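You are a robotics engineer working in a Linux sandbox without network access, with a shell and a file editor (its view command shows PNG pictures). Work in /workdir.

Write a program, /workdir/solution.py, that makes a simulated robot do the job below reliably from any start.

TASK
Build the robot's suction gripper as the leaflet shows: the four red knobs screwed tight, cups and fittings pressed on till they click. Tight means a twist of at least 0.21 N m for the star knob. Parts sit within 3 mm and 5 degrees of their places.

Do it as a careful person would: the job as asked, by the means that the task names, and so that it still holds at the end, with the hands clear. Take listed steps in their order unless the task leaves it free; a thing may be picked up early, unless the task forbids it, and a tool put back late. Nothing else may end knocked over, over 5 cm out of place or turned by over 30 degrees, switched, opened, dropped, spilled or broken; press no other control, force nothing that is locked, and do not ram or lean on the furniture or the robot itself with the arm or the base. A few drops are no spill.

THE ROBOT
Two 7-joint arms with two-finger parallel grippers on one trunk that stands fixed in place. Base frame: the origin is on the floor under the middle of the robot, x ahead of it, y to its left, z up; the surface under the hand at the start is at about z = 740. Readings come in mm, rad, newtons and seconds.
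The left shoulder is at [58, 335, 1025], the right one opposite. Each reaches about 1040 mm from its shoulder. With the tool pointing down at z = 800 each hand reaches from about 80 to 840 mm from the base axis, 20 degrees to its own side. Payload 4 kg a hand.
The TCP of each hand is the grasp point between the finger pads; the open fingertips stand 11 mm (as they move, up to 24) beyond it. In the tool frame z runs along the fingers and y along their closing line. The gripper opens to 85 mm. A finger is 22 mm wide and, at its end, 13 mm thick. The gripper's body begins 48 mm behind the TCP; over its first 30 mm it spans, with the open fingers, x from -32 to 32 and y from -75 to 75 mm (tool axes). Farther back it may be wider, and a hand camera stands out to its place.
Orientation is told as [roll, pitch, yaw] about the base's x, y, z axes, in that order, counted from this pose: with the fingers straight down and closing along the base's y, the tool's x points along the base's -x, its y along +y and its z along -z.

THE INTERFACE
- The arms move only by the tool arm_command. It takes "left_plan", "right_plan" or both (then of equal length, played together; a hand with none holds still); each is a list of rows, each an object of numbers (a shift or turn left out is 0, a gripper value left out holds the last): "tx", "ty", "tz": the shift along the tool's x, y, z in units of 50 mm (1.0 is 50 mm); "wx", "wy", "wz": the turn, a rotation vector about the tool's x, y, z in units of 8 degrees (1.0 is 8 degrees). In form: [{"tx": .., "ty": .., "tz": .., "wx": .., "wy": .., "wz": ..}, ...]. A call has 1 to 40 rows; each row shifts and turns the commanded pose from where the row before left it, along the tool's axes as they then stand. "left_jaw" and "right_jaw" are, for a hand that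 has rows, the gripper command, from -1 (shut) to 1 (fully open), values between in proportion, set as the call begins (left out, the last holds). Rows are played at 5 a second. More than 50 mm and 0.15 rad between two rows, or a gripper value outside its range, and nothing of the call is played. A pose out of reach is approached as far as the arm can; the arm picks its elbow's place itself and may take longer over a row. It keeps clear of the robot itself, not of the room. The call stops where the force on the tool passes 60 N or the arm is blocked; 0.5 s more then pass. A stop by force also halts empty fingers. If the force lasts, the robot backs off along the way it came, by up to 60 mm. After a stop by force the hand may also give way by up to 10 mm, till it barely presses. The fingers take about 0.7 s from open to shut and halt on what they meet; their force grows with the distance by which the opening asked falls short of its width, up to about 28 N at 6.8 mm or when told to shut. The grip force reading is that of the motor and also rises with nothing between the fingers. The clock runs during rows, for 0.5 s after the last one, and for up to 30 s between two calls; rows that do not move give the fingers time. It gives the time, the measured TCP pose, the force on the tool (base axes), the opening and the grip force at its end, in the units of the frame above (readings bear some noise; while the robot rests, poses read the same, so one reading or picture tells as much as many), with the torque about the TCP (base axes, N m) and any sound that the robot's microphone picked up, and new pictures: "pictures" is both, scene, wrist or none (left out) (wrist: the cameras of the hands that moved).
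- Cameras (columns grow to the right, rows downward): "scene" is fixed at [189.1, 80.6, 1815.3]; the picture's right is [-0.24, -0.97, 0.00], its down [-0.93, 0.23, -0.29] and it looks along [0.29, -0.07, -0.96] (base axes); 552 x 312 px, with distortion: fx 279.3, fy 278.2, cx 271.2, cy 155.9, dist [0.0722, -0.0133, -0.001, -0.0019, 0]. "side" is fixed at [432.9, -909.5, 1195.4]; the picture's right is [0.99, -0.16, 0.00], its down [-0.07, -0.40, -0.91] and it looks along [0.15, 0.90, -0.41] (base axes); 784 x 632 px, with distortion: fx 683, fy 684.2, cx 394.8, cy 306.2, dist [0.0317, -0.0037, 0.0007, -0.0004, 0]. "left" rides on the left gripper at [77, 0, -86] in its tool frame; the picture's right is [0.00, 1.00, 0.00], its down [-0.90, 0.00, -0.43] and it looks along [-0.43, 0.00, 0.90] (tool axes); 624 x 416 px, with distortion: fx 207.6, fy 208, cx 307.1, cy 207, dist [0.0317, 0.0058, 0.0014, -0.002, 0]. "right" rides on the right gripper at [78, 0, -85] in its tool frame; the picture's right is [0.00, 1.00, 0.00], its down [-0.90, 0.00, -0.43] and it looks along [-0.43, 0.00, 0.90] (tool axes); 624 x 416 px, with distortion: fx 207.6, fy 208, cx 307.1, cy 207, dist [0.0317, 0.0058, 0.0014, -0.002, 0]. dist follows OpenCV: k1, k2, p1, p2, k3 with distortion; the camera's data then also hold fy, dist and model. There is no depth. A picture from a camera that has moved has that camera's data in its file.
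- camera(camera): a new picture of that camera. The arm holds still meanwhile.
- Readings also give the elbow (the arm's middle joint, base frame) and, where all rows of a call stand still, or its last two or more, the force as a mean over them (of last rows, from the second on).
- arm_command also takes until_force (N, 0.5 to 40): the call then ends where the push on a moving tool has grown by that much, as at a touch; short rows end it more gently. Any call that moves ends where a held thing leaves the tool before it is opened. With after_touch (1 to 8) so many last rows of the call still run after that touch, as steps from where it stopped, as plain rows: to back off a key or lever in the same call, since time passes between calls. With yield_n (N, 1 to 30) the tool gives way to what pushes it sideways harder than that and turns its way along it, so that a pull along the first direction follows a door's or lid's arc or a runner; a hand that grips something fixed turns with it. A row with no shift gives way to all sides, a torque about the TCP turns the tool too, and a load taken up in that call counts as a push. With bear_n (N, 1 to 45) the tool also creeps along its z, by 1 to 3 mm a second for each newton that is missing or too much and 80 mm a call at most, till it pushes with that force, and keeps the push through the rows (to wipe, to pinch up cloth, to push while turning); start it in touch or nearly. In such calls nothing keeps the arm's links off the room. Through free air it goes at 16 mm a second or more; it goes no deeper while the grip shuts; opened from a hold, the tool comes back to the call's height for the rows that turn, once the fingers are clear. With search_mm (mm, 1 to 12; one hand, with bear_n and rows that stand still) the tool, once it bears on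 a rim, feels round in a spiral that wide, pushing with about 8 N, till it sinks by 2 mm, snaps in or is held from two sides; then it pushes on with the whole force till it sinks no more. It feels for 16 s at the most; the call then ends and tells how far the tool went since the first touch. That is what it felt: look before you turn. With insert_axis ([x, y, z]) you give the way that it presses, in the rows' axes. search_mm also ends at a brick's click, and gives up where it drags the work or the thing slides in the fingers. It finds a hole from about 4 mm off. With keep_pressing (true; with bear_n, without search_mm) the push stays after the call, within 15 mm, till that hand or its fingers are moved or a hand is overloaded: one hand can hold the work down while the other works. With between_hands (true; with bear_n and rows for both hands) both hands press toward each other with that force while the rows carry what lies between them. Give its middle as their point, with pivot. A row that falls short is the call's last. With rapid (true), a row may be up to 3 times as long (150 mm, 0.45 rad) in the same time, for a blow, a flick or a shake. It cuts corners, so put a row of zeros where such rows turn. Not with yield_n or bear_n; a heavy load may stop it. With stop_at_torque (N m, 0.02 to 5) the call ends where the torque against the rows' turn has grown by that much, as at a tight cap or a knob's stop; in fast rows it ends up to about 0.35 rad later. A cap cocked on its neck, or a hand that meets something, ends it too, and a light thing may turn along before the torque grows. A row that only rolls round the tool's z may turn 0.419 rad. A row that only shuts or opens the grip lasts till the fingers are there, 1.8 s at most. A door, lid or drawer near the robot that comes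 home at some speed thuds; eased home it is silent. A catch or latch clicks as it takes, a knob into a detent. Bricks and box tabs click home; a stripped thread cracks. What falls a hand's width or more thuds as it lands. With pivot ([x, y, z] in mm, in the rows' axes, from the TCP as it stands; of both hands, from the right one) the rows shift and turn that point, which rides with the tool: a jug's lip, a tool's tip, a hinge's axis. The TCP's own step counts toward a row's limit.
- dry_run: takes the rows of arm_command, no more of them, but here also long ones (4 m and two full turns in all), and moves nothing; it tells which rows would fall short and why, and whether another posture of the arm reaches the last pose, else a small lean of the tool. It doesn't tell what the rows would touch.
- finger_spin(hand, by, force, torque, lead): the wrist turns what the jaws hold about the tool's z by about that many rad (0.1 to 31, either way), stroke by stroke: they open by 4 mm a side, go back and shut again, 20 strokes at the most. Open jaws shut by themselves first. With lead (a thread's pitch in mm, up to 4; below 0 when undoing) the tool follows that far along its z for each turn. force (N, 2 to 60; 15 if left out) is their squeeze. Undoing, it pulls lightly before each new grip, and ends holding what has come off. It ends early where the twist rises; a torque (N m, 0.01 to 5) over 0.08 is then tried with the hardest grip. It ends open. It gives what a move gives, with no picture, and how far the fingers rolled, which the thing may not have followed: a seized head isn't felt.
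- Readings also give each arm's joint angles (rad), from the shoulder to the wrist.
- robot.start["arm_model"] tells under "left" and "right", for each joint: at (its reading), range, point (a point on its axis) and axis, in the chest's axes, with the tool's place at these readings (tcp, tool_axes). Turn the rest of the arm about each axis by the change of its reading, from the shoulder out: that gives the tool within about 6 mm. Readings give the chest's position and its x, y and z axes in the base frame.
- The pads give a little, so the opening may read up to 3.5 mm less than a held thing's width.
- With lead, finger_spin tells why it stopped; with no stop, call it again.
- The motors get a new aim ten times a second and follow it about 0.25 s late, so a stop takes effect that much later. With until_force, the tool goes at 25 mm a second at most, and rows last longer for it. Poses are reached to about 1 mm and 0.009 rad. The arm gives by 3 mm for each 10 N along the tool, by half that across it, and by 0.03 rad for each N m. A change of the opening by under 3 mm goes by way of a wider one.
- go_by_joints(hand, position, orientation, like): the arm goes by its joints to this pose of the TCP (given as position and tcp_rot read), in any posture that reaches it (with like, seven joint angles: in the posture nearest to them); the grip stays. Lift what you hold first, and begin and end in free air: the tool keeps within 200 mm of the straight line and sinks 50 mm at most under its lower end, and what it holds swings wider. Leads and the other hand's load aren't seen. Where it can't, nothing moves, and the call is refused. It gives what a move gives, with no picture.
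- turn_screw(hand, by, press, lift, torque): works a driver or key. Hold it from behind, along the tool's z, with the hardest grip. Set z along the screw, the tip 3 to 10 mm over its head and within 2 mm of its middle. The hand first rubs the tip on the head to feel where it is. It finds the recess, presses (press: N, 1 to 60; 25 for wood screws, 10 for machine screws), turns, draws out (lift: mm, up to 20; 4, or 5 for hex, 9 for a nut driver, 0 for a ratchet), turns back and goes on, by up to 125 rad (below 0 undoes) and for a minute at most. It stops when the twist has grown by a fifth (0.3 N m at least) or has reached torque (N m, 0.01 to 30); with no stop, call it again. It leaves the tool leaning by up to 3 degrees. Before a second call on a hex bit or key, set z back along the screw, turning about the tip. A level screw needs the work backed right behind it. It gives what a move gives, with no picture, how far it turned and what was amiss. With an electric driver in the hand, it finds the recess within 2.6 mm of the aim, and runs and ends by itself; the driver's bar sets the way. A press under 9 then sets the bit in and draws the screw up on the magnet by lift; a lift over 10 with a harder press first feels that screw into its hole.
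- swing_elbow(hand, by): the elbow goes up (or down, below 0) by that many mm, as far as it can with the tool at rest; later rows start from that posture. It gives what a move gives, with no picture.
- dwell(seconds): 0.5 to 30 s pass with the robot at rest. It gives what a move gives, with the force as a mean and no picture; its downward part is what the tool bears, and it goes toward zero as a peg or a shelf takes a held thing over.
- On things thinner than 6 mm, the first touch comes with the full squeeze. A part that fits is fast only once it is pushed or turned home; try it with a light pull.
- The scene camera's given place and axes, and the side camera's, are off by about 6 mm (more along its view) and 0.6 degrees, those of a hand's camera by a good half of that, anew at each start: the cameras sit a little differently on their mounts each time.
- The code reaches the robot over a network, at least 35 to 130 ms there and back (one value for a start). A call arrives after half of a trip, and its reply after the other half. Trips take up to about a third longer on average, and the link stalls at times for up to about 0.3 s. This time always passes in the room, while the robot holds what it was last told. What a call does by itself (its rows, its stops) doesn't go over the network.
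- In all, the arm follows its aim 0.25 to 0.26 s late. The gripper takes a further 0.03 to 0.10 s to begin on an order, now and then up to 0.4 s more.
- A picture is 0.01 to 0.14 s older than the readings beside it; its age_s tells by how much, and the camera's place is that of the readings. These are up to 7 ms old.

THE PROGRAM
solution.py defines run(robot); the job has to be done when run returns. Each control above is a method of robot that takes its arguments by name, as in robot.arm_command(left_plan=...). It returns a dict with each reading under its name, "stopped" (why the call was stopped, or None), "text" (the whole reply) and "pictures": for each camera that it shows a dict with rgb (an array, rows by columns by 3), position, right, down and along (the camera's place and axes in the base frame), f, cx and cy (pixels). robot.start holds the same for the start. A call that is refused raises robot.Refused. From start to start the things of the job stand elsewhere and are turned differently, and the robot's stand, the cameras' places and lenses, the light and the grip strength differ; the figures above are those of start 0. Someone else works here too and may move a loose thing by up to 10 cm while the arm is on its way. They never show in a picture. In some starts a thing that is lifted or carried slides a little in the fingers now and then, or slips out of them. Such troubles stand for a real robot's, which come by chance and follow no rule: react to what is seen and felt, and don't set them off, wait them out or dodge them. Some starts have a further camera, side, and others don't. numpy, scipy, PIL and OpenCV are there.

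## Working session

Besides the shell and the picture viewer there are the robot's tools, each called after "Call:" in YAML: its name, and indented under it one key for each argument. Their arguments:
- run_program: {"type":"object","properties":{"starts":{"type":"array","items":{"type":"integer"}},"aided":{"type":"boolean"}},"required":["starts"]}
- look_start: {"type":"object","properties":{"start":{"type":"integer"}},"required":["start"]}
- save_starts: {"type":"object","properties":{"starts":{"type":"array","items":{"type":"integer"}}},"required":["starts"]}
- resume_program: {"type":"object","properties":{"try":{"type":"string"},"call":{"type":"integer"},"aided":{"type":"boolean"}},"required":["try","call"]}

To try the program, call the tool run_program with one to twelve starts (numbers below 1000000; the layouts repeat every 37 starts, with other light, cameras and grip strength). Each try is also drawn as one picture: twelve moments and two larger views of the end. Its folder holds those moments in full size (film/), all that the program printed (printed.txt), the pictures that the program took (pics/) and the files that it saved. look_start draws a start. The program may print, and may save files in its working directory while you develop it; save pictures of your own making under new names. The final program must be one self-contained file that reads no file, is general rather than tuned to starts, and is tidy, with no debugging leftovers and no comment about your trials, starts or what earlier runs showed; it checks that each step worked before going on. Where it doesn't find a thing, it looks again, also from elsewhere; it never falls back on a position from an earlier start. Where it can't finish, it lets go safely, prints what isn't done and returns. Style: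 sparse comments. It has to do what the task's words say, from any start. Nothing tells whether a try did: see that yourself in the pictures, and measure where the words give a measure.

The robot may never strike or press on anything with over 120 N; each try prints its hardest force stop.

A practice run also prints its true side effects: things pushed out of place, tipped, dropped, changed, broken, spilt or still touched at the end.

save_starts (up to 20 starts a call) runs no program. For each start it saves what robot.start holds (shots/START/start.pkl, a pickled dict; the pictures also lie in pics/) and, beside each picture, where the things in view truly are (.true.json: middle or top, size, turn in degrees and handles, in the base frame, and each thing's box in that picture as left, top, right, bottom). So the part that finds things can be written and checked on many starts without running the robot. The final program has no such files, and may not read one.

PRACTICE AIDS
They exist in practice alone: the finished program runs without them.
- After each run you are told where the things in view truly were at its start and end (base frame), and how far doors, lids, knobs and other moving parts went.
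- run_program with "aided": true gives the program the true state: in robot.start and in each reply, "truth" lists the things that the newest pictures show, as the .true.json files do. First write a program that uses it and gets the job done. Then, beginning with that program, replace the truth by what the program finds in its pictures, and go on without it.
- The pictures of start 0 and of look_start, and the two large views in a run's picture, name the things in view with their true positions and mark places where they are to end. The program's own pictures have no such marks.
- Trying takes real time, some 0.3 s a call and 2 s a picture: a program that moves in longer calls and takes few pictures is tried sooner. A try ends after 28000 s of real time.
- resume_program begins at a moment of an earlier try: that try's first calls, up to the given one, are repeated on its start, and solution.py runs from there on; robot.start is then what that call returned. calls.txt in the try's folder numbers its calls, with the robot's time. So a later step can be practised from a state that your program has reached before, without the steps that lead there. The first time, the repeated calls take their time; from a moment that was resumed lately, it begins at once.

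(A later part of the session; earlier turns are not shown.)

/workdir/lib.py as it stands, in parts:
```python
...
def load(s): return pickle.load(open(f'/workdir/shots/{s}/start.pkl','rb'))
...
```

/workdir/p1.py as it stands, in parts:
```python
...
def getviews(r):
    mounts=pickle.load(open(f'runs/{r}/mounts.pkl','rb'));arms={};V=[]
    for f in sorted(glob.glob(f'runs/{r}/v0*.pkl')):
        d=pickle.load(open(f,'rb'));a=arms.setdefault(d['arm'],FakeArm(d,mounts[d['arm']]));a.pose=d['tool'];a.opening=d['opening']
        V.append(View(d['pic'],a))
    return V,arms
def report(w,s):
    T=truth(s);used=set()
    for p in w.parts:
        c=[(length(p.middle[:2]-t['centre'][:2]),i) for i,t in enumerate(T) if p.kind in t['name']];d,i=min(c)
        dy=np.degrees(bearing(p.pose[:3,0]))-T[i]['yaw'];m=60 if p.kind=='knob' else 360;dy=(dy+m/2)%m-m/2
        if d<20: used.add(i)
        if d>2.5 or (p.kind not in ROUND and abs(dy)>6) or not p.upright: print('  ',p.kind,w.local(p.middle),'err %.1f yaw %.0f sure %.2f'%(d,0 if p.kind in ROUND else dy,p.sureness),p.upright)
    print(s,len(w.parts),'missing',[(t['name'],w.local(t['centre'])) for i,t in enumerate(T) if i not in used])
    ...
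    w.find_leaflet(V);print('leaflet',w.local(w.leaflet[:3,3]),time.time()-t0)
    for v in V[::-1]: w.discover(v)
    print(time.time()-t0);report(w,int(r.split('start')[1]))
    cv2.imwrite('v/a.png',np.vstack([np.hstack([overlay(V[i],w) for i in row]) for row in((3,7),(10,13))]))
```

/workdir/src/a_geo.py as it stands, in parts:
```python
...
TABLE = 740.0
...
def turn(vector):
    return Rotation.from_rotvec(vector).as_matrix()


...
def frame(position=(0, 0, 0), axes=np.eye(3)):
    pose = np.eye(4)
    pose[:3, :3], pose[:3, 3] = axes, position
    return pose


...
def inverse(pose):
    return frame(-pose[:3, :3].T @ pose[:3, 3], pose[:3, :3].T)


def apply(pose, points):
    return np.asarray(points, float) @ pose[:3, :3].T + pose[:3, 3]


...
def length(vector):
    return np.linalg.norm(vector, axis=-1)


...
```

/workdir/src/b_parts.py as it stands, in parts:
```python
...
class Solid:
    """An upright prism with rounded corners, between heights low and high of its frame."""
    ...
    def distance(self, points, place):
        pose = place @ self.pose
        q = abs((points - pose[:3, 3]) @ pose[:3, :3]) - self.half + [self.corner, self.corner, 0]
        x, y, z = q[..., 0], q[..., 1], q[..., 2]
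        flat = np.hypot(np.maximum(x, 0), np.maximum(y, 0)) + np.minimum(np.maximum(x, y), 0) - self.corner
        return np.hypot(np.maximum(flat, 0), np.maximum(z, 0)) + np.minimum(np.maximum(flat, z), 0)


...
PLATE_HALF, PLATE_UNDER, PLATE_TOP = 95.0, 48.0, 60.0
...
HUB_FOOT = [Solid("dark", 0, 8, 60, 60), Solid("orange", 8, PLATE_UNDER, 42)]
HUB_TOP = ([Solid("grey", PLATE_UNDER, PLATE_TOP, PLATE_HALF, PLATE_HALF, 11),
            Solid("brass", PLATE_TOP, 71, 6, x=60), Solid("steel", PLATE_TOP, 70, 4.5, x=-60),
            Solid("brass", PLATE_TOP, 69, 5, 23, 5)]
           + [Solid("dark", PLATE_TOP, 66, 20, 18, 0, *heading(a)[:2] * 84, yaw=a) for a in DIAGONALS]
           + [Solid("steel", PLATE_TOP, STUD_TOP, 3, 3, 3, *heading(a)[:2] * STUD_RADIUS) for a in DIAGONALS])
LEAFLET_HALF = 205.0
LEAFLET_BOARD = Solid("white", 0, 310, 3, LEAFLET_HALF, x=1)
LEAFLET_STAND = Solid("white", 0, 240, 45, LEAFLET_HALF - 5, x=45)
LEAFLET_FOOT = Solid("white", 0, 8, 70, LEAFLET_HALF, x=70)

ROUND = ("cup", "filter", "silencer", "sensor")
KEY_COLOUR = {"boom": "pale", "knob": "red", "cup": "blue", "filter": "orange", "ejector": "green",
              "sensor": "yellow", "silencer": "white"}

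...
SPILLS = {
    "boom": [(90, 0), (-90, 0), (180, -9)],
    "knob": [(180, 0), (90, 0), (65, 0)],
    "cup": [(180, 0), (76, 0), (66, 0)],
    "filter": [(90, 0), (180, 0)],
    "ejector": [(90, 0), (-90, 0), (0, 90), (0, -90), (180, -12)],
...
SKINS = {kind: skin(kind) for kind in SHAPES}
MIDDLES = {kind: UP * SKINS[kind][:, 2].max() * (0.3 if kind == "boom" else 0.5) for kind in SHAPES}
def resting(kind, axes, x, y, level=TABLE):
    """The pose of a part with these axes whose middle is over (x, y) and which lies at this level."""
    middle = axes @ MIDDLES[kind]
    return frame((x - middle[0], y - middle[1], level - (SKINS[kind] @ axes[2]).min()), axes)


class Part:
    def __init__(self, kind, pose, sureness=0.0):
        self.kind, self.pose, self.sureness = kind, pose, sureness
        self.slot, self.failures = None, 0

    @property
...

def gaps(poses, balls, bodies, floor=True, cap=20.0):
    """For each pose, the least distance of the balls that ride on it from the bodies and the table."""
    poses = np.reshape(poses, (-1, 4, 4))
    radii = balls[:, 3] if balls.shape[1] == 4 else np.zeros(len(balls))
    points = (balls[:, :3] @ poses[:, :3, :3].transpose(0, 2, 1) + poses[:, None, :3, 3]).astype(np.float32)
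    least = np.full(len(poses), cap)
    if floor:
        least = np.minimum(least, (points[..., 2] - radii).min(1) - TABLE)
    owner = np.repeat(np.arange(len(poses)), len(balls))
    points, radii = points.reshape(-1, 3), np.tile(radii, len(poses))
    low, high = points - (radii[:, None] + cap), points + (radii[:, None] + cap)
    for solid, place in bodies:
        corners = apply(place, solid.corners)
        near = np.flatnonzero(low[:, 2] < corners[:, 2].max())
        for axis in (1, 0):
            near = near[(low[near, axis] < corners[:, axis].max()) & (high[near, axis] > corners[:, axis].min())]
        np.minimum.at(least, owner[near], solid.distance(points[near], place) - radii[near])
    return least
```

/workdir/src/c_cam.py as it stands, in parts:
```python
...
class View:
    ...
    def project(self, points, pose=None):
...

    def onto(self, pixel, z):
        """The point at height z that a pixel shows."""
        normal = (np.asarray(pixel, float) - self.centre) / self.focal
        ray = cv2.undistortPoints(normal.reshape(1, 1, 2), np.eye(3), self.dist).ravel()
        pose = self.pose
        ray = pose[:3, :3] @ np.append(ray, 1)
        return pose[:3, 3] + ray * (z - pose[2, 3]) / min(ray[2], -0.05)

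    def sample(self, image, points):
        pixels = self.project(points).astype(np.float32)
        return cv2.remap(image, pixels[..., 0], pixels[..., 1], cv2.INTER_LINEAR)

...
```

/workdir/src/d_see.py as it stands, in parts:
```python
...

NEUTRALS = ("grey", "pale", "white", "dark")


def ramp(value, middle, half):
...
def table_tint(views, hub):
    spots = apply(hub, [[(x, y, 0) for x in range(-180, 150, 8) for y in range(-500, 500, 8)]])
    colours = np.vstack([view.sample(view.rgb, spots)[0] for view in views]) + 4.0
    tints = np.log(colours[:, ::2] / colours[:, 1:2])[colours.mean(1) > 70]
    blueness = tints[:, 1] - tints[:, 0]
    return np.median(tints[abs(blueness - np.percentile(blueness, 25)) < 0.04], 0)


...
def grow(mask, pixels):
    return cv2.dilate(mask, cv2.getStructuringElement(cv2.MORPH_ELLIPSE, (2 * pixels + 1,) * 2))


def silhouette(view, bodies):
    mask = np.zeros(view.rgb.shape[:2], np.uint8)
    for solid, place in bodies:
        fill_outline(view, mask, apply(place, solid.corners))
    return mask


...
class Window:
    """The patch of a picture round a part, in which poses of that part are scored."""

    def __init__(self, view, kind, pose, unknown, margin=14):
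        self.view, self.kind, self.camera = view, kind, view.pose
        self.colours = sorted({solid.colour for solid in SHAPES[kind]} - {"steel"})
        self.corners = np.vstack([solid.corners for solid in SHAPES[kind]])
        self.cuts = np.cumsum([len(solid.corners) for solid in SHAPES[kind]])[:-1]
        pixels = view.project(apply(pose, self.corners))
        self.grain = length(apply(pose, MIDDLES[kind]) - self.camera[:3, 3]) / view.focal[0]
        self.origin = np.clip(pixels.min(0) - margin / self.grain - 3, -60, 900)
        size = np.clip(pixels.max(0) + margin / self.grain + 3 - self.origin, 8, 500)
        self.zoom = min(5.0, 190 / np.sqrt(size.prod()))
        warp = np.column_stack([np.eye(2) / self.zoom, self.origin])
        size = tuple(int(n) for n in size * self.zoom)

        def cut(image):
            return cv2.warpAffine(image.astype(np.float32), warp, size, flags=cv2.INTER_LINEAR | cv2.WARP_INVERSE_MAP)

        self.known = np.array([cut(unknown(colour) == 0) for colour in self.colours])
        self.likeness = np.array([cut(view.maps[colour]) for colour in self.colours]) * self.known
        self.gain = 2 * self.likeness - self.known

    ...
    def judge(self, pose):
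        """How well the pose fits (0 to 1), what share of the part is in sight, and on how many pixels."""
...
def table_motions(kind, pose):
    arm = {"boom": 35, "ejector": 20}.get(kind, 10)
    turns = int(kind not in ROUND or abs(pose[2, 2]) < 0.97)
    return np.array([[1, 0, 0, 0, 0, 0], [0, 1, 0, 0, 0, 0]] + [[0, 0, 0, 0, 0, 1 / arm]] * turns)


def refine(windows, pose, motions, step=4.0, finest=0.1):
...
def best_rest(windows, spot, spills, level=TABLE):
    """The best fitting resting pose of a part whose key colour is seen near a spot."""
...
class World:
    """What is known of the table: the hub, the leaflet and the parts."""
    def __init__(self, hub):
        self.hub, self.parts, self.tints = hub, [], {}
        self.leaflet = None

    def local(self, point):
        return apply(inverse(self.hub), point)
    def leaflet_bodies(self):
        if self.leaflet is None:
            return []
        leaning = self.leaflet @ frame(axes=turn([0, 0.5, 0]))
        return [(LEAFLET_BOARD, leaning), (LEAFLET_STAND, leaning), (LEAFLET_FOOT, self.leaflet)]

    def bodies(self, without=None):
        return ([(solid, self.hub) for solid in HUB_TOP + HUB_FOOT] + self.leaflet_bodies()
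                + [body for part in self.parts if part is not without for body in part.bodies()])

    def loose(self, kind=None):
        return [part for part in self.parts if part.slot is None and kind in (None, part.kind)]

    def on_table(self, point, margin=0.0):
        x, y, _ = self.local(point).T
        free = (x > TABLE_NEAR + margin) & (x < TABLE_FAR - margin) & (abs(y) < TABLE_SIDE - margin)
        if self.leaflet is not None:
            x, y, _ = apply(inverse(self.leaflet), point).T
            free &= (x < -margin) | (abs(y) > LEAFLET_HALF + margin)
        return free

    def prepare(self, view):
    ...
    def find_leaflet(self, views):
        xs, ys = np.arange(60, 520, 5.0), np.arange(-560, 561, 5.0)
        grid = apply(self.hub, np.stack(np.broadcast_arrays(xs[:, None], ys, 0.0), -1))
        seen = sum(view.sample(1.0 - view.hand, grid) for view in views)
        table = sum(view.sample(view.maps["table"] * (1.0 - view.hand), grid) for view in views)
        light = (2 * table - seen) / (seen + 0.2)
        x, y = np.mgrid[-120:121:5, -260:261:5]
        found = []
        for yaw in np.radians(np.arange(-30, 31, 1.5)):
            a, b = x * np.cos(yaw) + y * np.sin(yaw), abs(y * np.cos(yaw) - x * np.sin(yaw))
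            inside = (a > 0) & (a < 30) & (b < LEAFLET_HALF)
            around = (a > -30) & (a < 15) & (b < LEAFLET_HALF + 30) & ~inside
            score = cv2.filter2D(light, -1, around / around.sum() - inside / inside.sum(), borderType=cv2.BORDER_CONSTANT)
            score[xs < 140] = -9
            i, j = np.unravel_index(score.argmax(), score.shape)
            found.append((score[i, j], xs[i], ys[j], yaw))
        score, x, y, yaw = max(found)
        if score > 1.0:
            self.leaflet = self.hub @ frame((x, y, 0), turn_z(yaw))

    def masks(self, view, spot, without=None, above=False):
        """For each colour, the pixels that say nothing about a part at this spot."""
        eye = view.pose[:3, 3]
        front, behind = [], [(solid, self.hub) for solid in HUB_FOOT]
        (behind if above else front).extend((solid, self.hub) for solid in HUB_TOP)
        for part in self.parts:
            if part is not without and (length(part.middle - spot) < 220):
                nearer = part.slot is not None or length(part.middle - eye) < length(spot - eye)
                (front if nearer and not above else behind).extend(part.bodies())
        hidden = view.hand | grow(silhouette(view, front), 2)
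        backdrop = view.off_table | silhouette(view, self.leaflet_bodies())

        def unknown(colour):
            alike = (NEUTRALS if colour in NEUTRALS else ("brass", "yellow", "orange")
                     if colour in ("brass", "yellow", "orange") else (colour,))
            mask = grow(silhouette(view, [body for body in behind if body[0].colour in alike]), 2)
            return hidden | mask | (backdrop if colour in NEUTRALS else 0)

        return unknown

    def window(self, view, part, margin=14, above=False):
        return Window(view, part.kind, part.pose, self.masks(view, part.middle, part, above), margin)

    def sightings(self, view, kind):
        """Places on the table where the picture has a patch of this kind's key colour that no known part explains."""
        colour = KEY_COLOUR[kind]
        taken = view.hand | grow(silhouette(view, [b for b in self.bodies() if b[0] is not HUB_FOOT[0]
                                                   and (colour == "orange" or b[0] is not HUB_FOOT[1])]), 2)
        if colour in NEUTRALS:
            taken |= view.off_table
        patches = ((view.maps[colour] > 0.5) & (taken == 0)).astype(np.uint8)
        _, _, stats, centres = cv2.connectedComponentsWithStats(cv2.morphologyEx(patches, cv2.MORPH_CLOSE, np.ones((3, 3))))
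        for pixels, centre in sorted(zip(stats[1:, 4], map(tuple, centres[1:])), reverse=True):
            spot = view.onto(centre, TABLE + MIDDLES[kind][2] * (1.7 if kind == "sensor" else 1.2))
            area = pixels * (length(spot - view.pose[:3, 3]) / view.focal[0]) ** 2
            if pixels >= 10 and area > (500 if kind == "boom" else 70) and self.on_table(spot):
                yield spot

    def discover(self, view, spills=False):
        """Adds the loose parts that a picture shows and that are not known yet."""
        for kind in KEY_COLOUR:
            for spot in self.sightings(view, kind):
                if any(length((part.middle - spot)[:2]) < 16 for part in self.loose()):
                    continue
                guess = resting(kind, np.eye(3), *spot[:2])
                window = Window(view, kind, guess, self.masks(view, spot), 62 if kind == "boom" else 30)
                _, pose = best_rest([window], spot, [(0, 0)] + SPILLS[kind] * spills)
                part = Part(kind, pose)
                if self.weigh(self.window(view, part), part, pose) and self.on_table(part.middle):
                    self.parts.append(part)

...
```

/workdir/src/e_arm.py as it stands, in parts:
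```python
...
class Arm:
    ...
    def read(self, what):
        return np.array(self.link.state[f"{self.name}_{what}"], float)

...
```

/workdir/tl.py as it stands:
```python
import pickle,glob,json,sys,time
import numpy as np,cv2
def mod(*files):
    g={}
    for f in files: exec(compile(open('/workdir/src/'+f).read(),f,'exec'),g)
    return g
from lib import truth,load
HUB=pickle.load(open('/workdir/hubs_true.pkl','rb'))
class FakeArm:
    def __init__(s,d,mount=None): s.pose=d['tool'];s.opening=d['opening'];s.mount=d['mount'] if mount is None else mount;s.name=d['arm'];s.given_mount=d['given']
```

View /workdir/v/a.png

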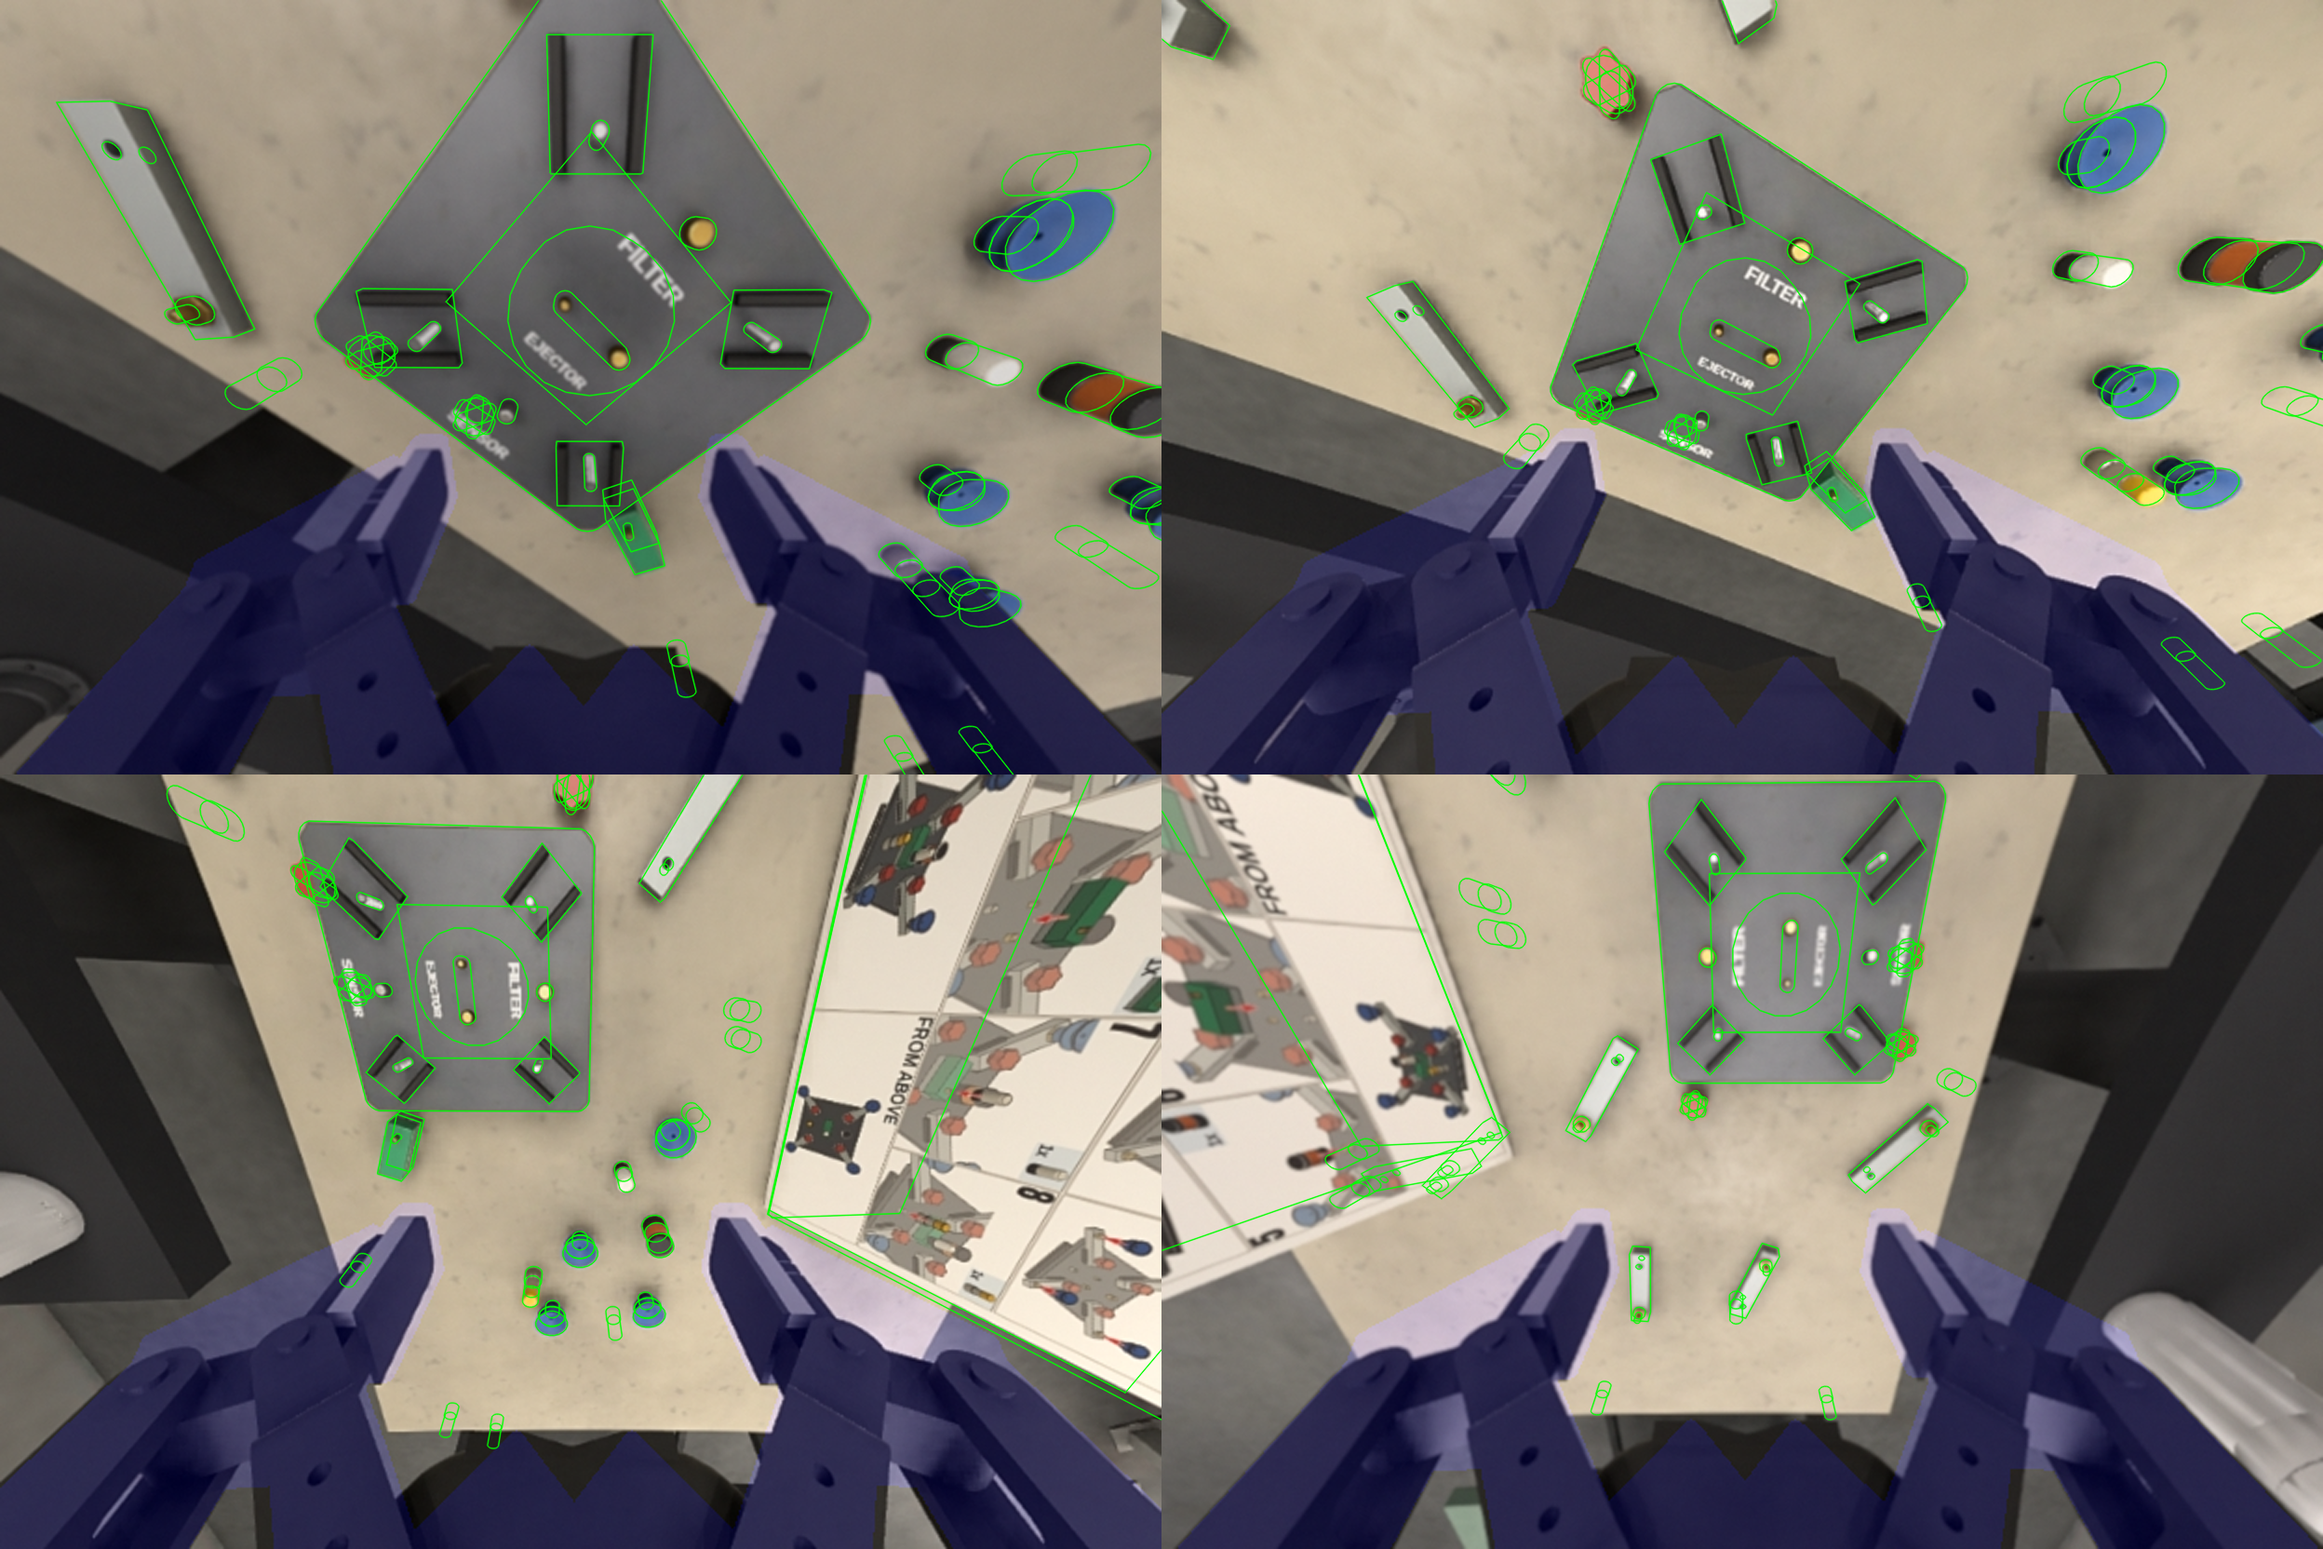

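```bash
cd /workdir; cat > q1.py <<'E'
from p1 import *
out=[]
for r in ('016_start2','016_start16','016_start33'):
    V,arms=getviews(r);w=World(pickle.load(open(f'runs/{r}/hub.pkl','rb')))
    for a in arms.values(): w.tints[a]=table_tint([v for v in V if v.arm is a],w.hub)
    for v in V: w.prepare(v)
    w.find_leaflet(V)
    L=w.leaflet@frame(axes=turn([0,.5,0]))
    ys,zs=np.arange(280,-280,-1.),np.arange(340,-40,-1.)
    G=apply(L,np.stack(np.broadcast_arrays(0.,ys[None,:],zs[:,None]),-1))
    row=[]
    for v in (V[-5],V[-2]):
        im=v.sample(v.rgb,G)[:,:,::-1].copy()
        cv2.rectangle(im,(75,30),(485,340),(0,255,0),1);row.append(im)
    out.append(np.hstack(row))
cv2.imwrite('v/a.png',np.vstack(out))
E
python q1.py; grep -h -i -E "stopp|heard|roll|twist|sank|felt" runs/0{09,10,11,12,13,14,15}_start0/printed.txt | cut -c1-330 | sort | uniq -c | sort -rn | head -40
```

```text
      2     | heard: snap
      2     | fingers rolled: 6.283
      1 right t 326.0 p [404.0, -87.6, 828.0] r [0.006, 0.0, 2.498] F [-1.4, -0.3, 1.5] T [0.02, 0.03, 0.02] w 44.5 g 0.1 stop stopped in row 3 (right hand): the force on the tool changed by as much as was asked; the commanded pose now lies on the row's line, as far along as the tool got
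      1 right t 314.5 p [569.9, 1.1, 834.7] r [0.0, -0.003, -1.571] F [0.6, 1.3, 0.5] T [0.0, 0.04, -0.03] w 27.9 g 27.8 stop stopped in row 5 (right hand): it sank and bears again, or is held from two sides; the commanded pose is now the measured one
      1 right t 312.0 p [569.7, 0.4, 837.8] r [0.0, 0.007, -1.571] F [1.2, 3.0, -1.4] T [0.1, -0.02, -0.01] w 27.9 g 28.2 stop stopped in row 13 (right hand): the force on the tool changed by as much as was asked; the commanded pose now lies on the row's line, as far along as the tool got
      1 right t 273.2 p [401.9, 107.8, 862.4] r [0.0, 0.002, -2.354] F [-0.5, 0.1, 0.3] T [0.0, 0.02, -0.01] w 39.2 g 27.7 stop stopped in row 4 (right hand): the force on the tool changed by as much as was asked; the commanded pose now lies on the row's line, as far along as the tool got
      1 left t 81.1 p [449.1, 24.7, 839.4] r [0.031, -0.04, -1.593] F [-0.9, -1.3, 0.2] T [-0.01, 0.01, 0.01] w 0.0 g 20.4 stop stopped in row 2 (left hand): the force on the tool changed by as much as was asked; the commanded pose now lies on the row's line, as far along as the tool got
      1 left t 80.1 p [449.4, 25.2, 839.3] r [0.033, -0.04, -1.593] F [-7.1, -6.6, 0.5] T [-0.17, 0.12, -0.02] w 0.0 g 20.2 stop stopped in row 5 (left hand): the force on the tool passed its limit at 60 N (the readings are from after the stop); the commanded pose is now the measured one
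      1 left t 55.2 p [457.7, 53.5, 854.2] r [0.003, 0.002, 1.047] F [-0.8, 0.3, 0.0] T [-0.01, 0.13, 0.0] w 28.0 g 27.4 stop stopped in row 5 (left hand): the force on the tool changed by as much as was asked; the commanded pose now lies on the row's line, as far along as the tool got
      1 left t 245.8 p [457.3, 53.4, 848.3] r [0.012, -0.021, 1.438] F [-0.7, -0.1, -0.1] T [-0.02, 0.03, -0.02] w 41.6 g 0.0 stop the twist at the wrist rose to the torque asked for
      1     | stopped: the twist at the wrist rose to the torque asked for
      1     | stopped in row 5 (right hand): it sank and bears again, or is held from two sides; the commanded pose is now the measured one
      1     | stopped in row 5 (left hand): the force on the tool passed its limit at 60 N (the readings are from after the stop); the commanded pose is now the measured one
      1     | stopped in row 5 (left hand): the force on the tool changed by as much as was asked; the commanded pose now lies on the row's line, as far along as the tool got
      1     | stopped in row 4 (right hand): the force on the tool changed by as much as was asked; the commanded pose now lies on the row's line, as far along as the tool got
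      1     | stopped in row 3 (right hand): the force on the tool changed by as much as was asked; the commanded pose now lies on the row's line, as far along as the tool got
      1     | stopped in row 2 (left hand): the force on the tool changed by as much as was asked; the commanded pose now lies on the row's line, as far along as the tool got
      1     | stopped in row 13 (right hand): the force on the tool changed by as much as was asked; the commanded pose now lies on the row's line, as far along as the tool got
      1     | heard: pop
      1     | fingers rolled: 14.661
      1     | fingers rolled: 10.978
```

View /workdir/v/a.png

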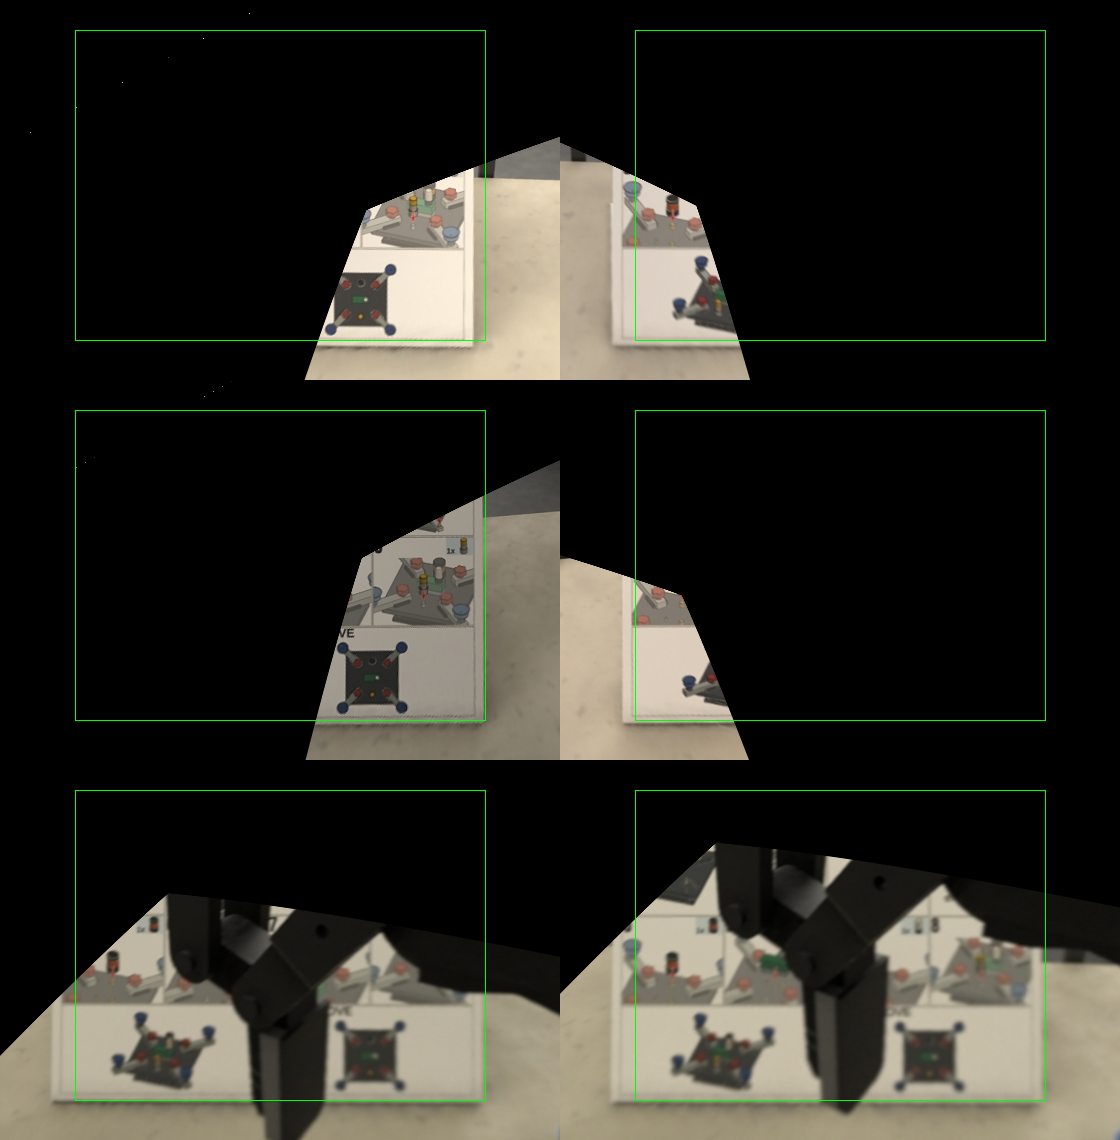

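```bash
cd /workdir; python - <<'E'
import re
s=open('src/b_parts.py').read()
s=s.replace('''LEAFLET_HALF = 205.0
LEAFLET_BOARD = Solid("white", 0, 310, 3, LEAFLET_HALF, x=1)
LEAFLET_STAND = Solid("white", 0, 240, 45, LEAFLET_HALF - 5, x=45)
LEAFLET_FOOT = Solid("white", 0, 8, 70, LEAFLET_HALF, x=70)
''','''LEAFLET_HALF = 213.0
LEAFLET_BOARD = Solid("white", -6, 315, 6, LEAFLET_HALF + 12)
LEAFLET_STAND = Solid("white", 0, 240, 45, LEAFLET_HALF + 8, x=45)
LEAFLET_FOOT = Solid("white", 0, 8, 70, LEAFLET_HALF + 8, x=70)
''')
s=s.replace('''ROUND = (''','''COUNTS = {"boom": 4, "knob": 4, "cup": 4, "filter": 1, "ejector": 1, "silencer": 1, "sensor": 1}
ROUND = (''')
s=s.replace('''        self.slot, self.failures = None, 0
''','''        self.mounted, self.examined = False, True
''')
i=s.index('def gaps(')
s=s[:i]+'''def distances(points, bodies, radii=0.0, cap=20.0):
    """How far each ball is from the nearest body, up to cap."""
    points = np.asarray(points, np.float32)
    radii = np.broadcast_to(radii, len(points))
    least = np.full(len(points), cap)
    low, high = (points - (radii[:, None] + cap)).T.copy(), (points + (radii[:, None] + cap)).T.copy()
    box_low, box_high = low.min(1), high.max(1)
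    for solid, place in bodies:
        corners = apply(place, solid.corners)
        a, b = corners.min(0), corners.max(0)
        if (a < box_high).all() and (b > box_low).all():
            near = np.flatnonzero((low[2] < b[2]) & (low[1] < b[1]) & (high[1] > a[1]) & (low[0] < b[0]) & (high[0] > a[0]))
            least[near] = np.minimum(least[near], solid.distance(points[near], place) - radii[near])
    return least


def gaps(poses, balls, bodies, floor=True, cap=20.0):
    """For each pose, the least distance of the balls that ride on it from the bodies and the table."""
    poses = np.reshape(poses, (-1, 4, 4))
    points = (balls[:, :3] @ poses[:, :3, :3].transpose(0, 2, 1) + poses[:, None, :3, 3]).reshape(-1, 3)
    radii = np.tile(balls[:, 3], len(poses))
    least = distances(points, bodies, radii, cap)
    if floor:
        least = np.minimum(least, points[:, 2] - radii - TABLE)
    return least.reshape(len(poses), -1).min(1)


def part_balls(kind, pose=np.eye(4)):
    return np.pad(apply(pose, SKINS[kind]), ((0, 0), (0, 1)))
'''
open('src/b_parts.py','w').write(s)

s=open('src/d_see.py').read()
s=s.replace('part.slot is None and kind','not part.mounted and kind').replace('part.slot is not None or','part.mounted or')
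i=s.index('    def discover(')
s=s[:i]+'''    def missing(self):
        return [kind for kind, count in COUNTS.items() if sum(part.kind == kind for part in self.parts) < count]

    def weigh(self, view, part):
        """Fits the part to a picture and keeps the best pose so far; returns the evidence that it is there."""
        if not view.shows(part.middle):
            return 0.0
        window = self.window(view, part)
        before, share, pixels = window.judge(part.pose)
        if pixels < 20 or share < 0.15:
            return 0.0
        _, pose = refine([window], part.pose, table_motions(part.kind, part.pose), step=2.5, finest=0.2)
        match, share, _ = window.judge(pose)
        sureness = match ** 2 * min(share, 0.9) ** 2 / window.grain
        if match > 0.55 and (sureness > part.sureness or (before < 0.7 * match and sureness > 0.2)):
            part.pose, part.sureness = pose, sureness
        return (match - 0.45) * share ** 2 / window.grain

    def discover(self, views, spills=False):
        """Adds missing parts that the pictures agree on."""
        for kind in sorted(self.missing(), key=list(KEY_COLOUR).index):
            found = []
            for view in views:
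                for spot, level in self.sightings(view, kind):
                    if any(length((part.middle - spot)[:2]) < (45 if kind == "boom" else 16) for _, part in found):
                        continue
                    guess = resting(kind, np.eye(3), *spot[:2], level)
                    window = Window(view, kind, guess, self.masks(view, spot), 62 if kind == "boom" else 30)
                    part = Part(kind, best_rest([window], spot, [(0, 0)] + SPILLS[kind] * spills, level)[1])
                    part.examined = not spills
                    if self.weigh(view, part) > 0 and part.sureness:
                        nearest = sorted(views, key=lambda v: length(v.pose[:3, 3] - spot) + 1e3 * (not v.shows(spot)))
                        found.append((sum(self.weigh(other, part) for other in nearest[:6]), part))
            for evidence, part in sorted(found, key=lambda item: -item[0]):
                others = [body for other in self.loose() for body in other.bodies()]
                if evidence > 0.01 and kind in self.missing() and distances([part.middle], others)[0] > 4:
                    self.parts.append(part)

    def revise(self, view):
        """Corrects the loose parts near the camera and forgets those that are no longer there."""
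        for part in self.loose():
            if length(part.middle - view.pose[:3, 3]) < 330 and self.weigh(view, part) < -0.06:
                self.parts.remove(part)
                self.last_seen[part.kind] = part.middle
'''
s=s.replace('''        self.leaflet = None

    def local''','''        self.leaflet, self.last_seen = None, {}

    def local''')
i=s.index('    def sightings(');j=s.index('    def missing(')
s=s[:i]+'''    def sightings(self, view, kind):
        """Where the picture has a patch of this kind's key colour that nothing known explains, and on what level."""
        colour = KEY_COLOUR[kind]
        known = [body for part in self.parts for body in part.bodies()] + self.leaflet_bodies()
        known += [(solid, self.hub) for solid in HUB_TOP + HUB_FOOT if solid.colour in alike(colour)]
        taken = view.hand | grow(silhouette(view, known), 2) | (view.off_table if colour in NEUTRALS else 0)
        patches = ((view.maps[colour] > 0.5) & (taken == 0)).astype(np.uint8)
        _, _, stats, centres = cv2.connectedComponentsWithStats(cv2.morphologyEx(patches, cv2.MORPH_CLOSE, np.ones((3, 3))))
        for pixels, centre in sorted(zip(stats[1:, 4], map(tuple, centres[1:])), reverse=True)[:12]:
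            on_plate = abs(self.local(view.onto(centre, TABLE + PLATE_TOP))[:2]).max() < PLATE_HALF - 4
            level = TABLE + PLATE_TOP * on_plate
            spot = view.onto(centre, level + MIDDLES[kind][2] * (1.7 if kind == "sensor" else 1.2))
            area = pixels * (length(spot - view.pose[:3, 3]) / view.focal[0]) ** 2
            if pixels >= 10 and area > (500 if kind == "boom" else 70) and self.on_table(spot):
                yield spot, level

'''+s[j:]
s=s.replace('''            alike = (NEUTRALS if colour in NEUTRALS else ("brass", "yellow", "orange")
                     if colour in ("brass", "yellow", "orange") else (colour,))
            mask = grow(silhouette(view, [body for body in behind if body[0].colour in alike]), 2)''','''            mask = grow(silhouette(view, [body for body in behind if body[0].colour in alike(colour)]), 2)''')
s=s.replace('''NEUTRALS = ("grey", "pale", "white", "dark")

''','''NEUTRALS = ("grey", "pale", "white", "dark", "steel")
WARM = ("brass", "yellow", "orange")


def alike(colour):
    return NEUTRALS if colour in NEUTRALS else WARM if colour in WARM else (colour,)

''')
s=s.replace('''    def masks(self, view, spot, without=None, above=False):''','''    def masks(self, view, spot, without=None):''')
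s=s.replace('''        eye = view.pose[:3, 3]
        front,''','''        eye, above = view.pose[:3, 3], spot[2] > TABLE + PLATE_TOP
        front,''')
s=s.replace('''margin=14, above=False):
        return Window(view, part.kind, part.pose, self.masks(view, part.middle, part, above), margin)''','''margin=14):
        return Window(view, part.kind, part.pose, self.masks(view, part.middle, part), margin)''')
s=s.replace('''            inside = (a > 0) & (a < 30) & (b < LEAFLET_HALF)
            around = (a > -30) & (a < 15) & (b < LEAFLET_HALF + 30) & ~inside''','''            inside = (a > 0) & (a < 30) & (b < LEAFLET_HALF)
            around = (a > -30) & (a < 30) & (b < LEAFLET_HALF + 30) & ~inside''')
open('src/d_see.py','w').write(s)

s=open('src/b_parts.py').read()
s=s.replace('''KEY_COLOUR = {"boom": "pale", "knob": "red", "cup": "blue", "filter": "orange", "ejector": "green",
              "sensor": "yellow", "silencer": "white"}''','''KEY_COLOUR = {"knob": "red", "cup": "blue", "ejector": "green", "boom": "pale", "filter": "orange",
              "sensor": "yellow", "silencer": "white"}''')
open('src/b_parts.py','w').write(s)

s=open('src/c_cam.py').read()
s=s.replace('''    def onto(self''','''    def shows(self, point):
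        local = apply(inverse(self.pose), point)
        pixel = self.project(point)
        return length(local[:2]) < 1.9 * local[2] and (pixel > 0).all() and (pixel < self.rgb.shape[1::-1]).all()

    def onto(self''')
open('src/c_cam.py','w').write(s)
s=open('p1.py').read()
s=s.replace("    for v in V[::-1]: w.discover(v)\n","    w.discover(V[::-1])\n").replace("if d>2.5 or","if 1 or d>2.5 or")
open('p1.py','w').write(s)
E
python p1.py 016_start16 016_start2
```

```text
leaflet [275. -25.   0.] 3.2073302268981934
14.165172576904297
   knob [187.6   3.3  10. ] err 0.5 yaw 1 sure 0.52 True
   knob [ -4.3 255.6  10. ] err 0.6 yaw -0 sure 0.45 True
   knob [ 68.6 255.2  10. ] err 0.5 yaw 0 sure 0.41 True
   knob [ 121.1 -107.4   10. ] err 0.6 yaw -1 sure 0.49 True
   cup [ 170.9 -172.8   15. ] err 0.2 yaw 0 sure 0.45 True
   cup [-107.5 -299.7   15. ] err 0.9 yaw 0 sure 0.39 True
   cup [-115.3 -382.7   15. ] err 1.1 yaw 0 sure 0.39 True
   ejector [ 160.9 -292.9   20.5] err 1.4 yaw 1 sure 0.31 True
   boom [ 45.4 188.5   9.4] err 0.5 yaw -0 sure 0.37 True
   boom [146.6  82.7   9.4] err 0.6 yaw 1 sure 0.38 True
   boom [ 67.6 354.3   9.4] err 0.6 yaw 0 sure 0.35 True
   boom [-32.2 384.6   9.4] err 0.8 yaw -0 sure 0.33 True
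   filter [201.4 -65.4  21. ] err 2.4 yaw 0 sure 0.28 True
   sensor [ -56.7 -459.5   23.5] err 0.9 yaw 0 sure 0.36 True
   silencer [ -71.2 -164.7   19. ] err 0.9 yaw 0 sure 0.42 True
16 15 missing [('bellows cup', array([85. ,  5.1, 15. ]))]
leaflet [300. -20.   0.] 3.046142101287842
23.130576848983765
   knob [ 81.8 130.5  10. ] err 0.9 yaw -0 sure 0.58 True
   knob [-115.1   71.2   10. ] err 0.3 yaw 0 sure 0.56 True
   knob [-105.8   -0.8   10. ] err 0.9 yaw -2 sure 0.33 True
   cup [ 183.  -133.5   15. ] err 1.0 yaw 0 sure 0.47 True
   cup [  90.  -273.5   15. ] err 0.5 yaw 0 sure 0.39 True
   cup [  55.6 -384.3   15. ] err 0.5 yaw 0 sure 0.41 True
   cup [ 177.4 -369.9   15. ] err 0.2 yaw 0 sure 0.40 True
   ejector [ -95.7 -149.2   20.5] err 1.5 yaw -1 sure 0.40 True
   boom [173.8 118.    9.4] err 1.2 yaw 0 sure 0.37 True
   boom [-133.4  181.5    9.4] err 1.5 yaw -0 sure 0.33 True
   boom [161.6 372.6   9.4] err 1.7 yaw 0 sure 0.31 True
   boom [ 15.8 368.6   9.4] err 0.5 yaw 0 sure 0.31 True
   filter [ 178.8 -257.2   21. ] err 2.8 yaw 0 sure 0.20 True
   sensor [  32.8 -330.6   23.5] err 0.9 yaw 0 sure 0.24 True
   silencer [ 136.1 -182.2   19. ] err 1.6 yaw 0 sure 0.29 True
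2 15 missing [('star knob', array([ 81.1, -61.9,  10. ]))]
```

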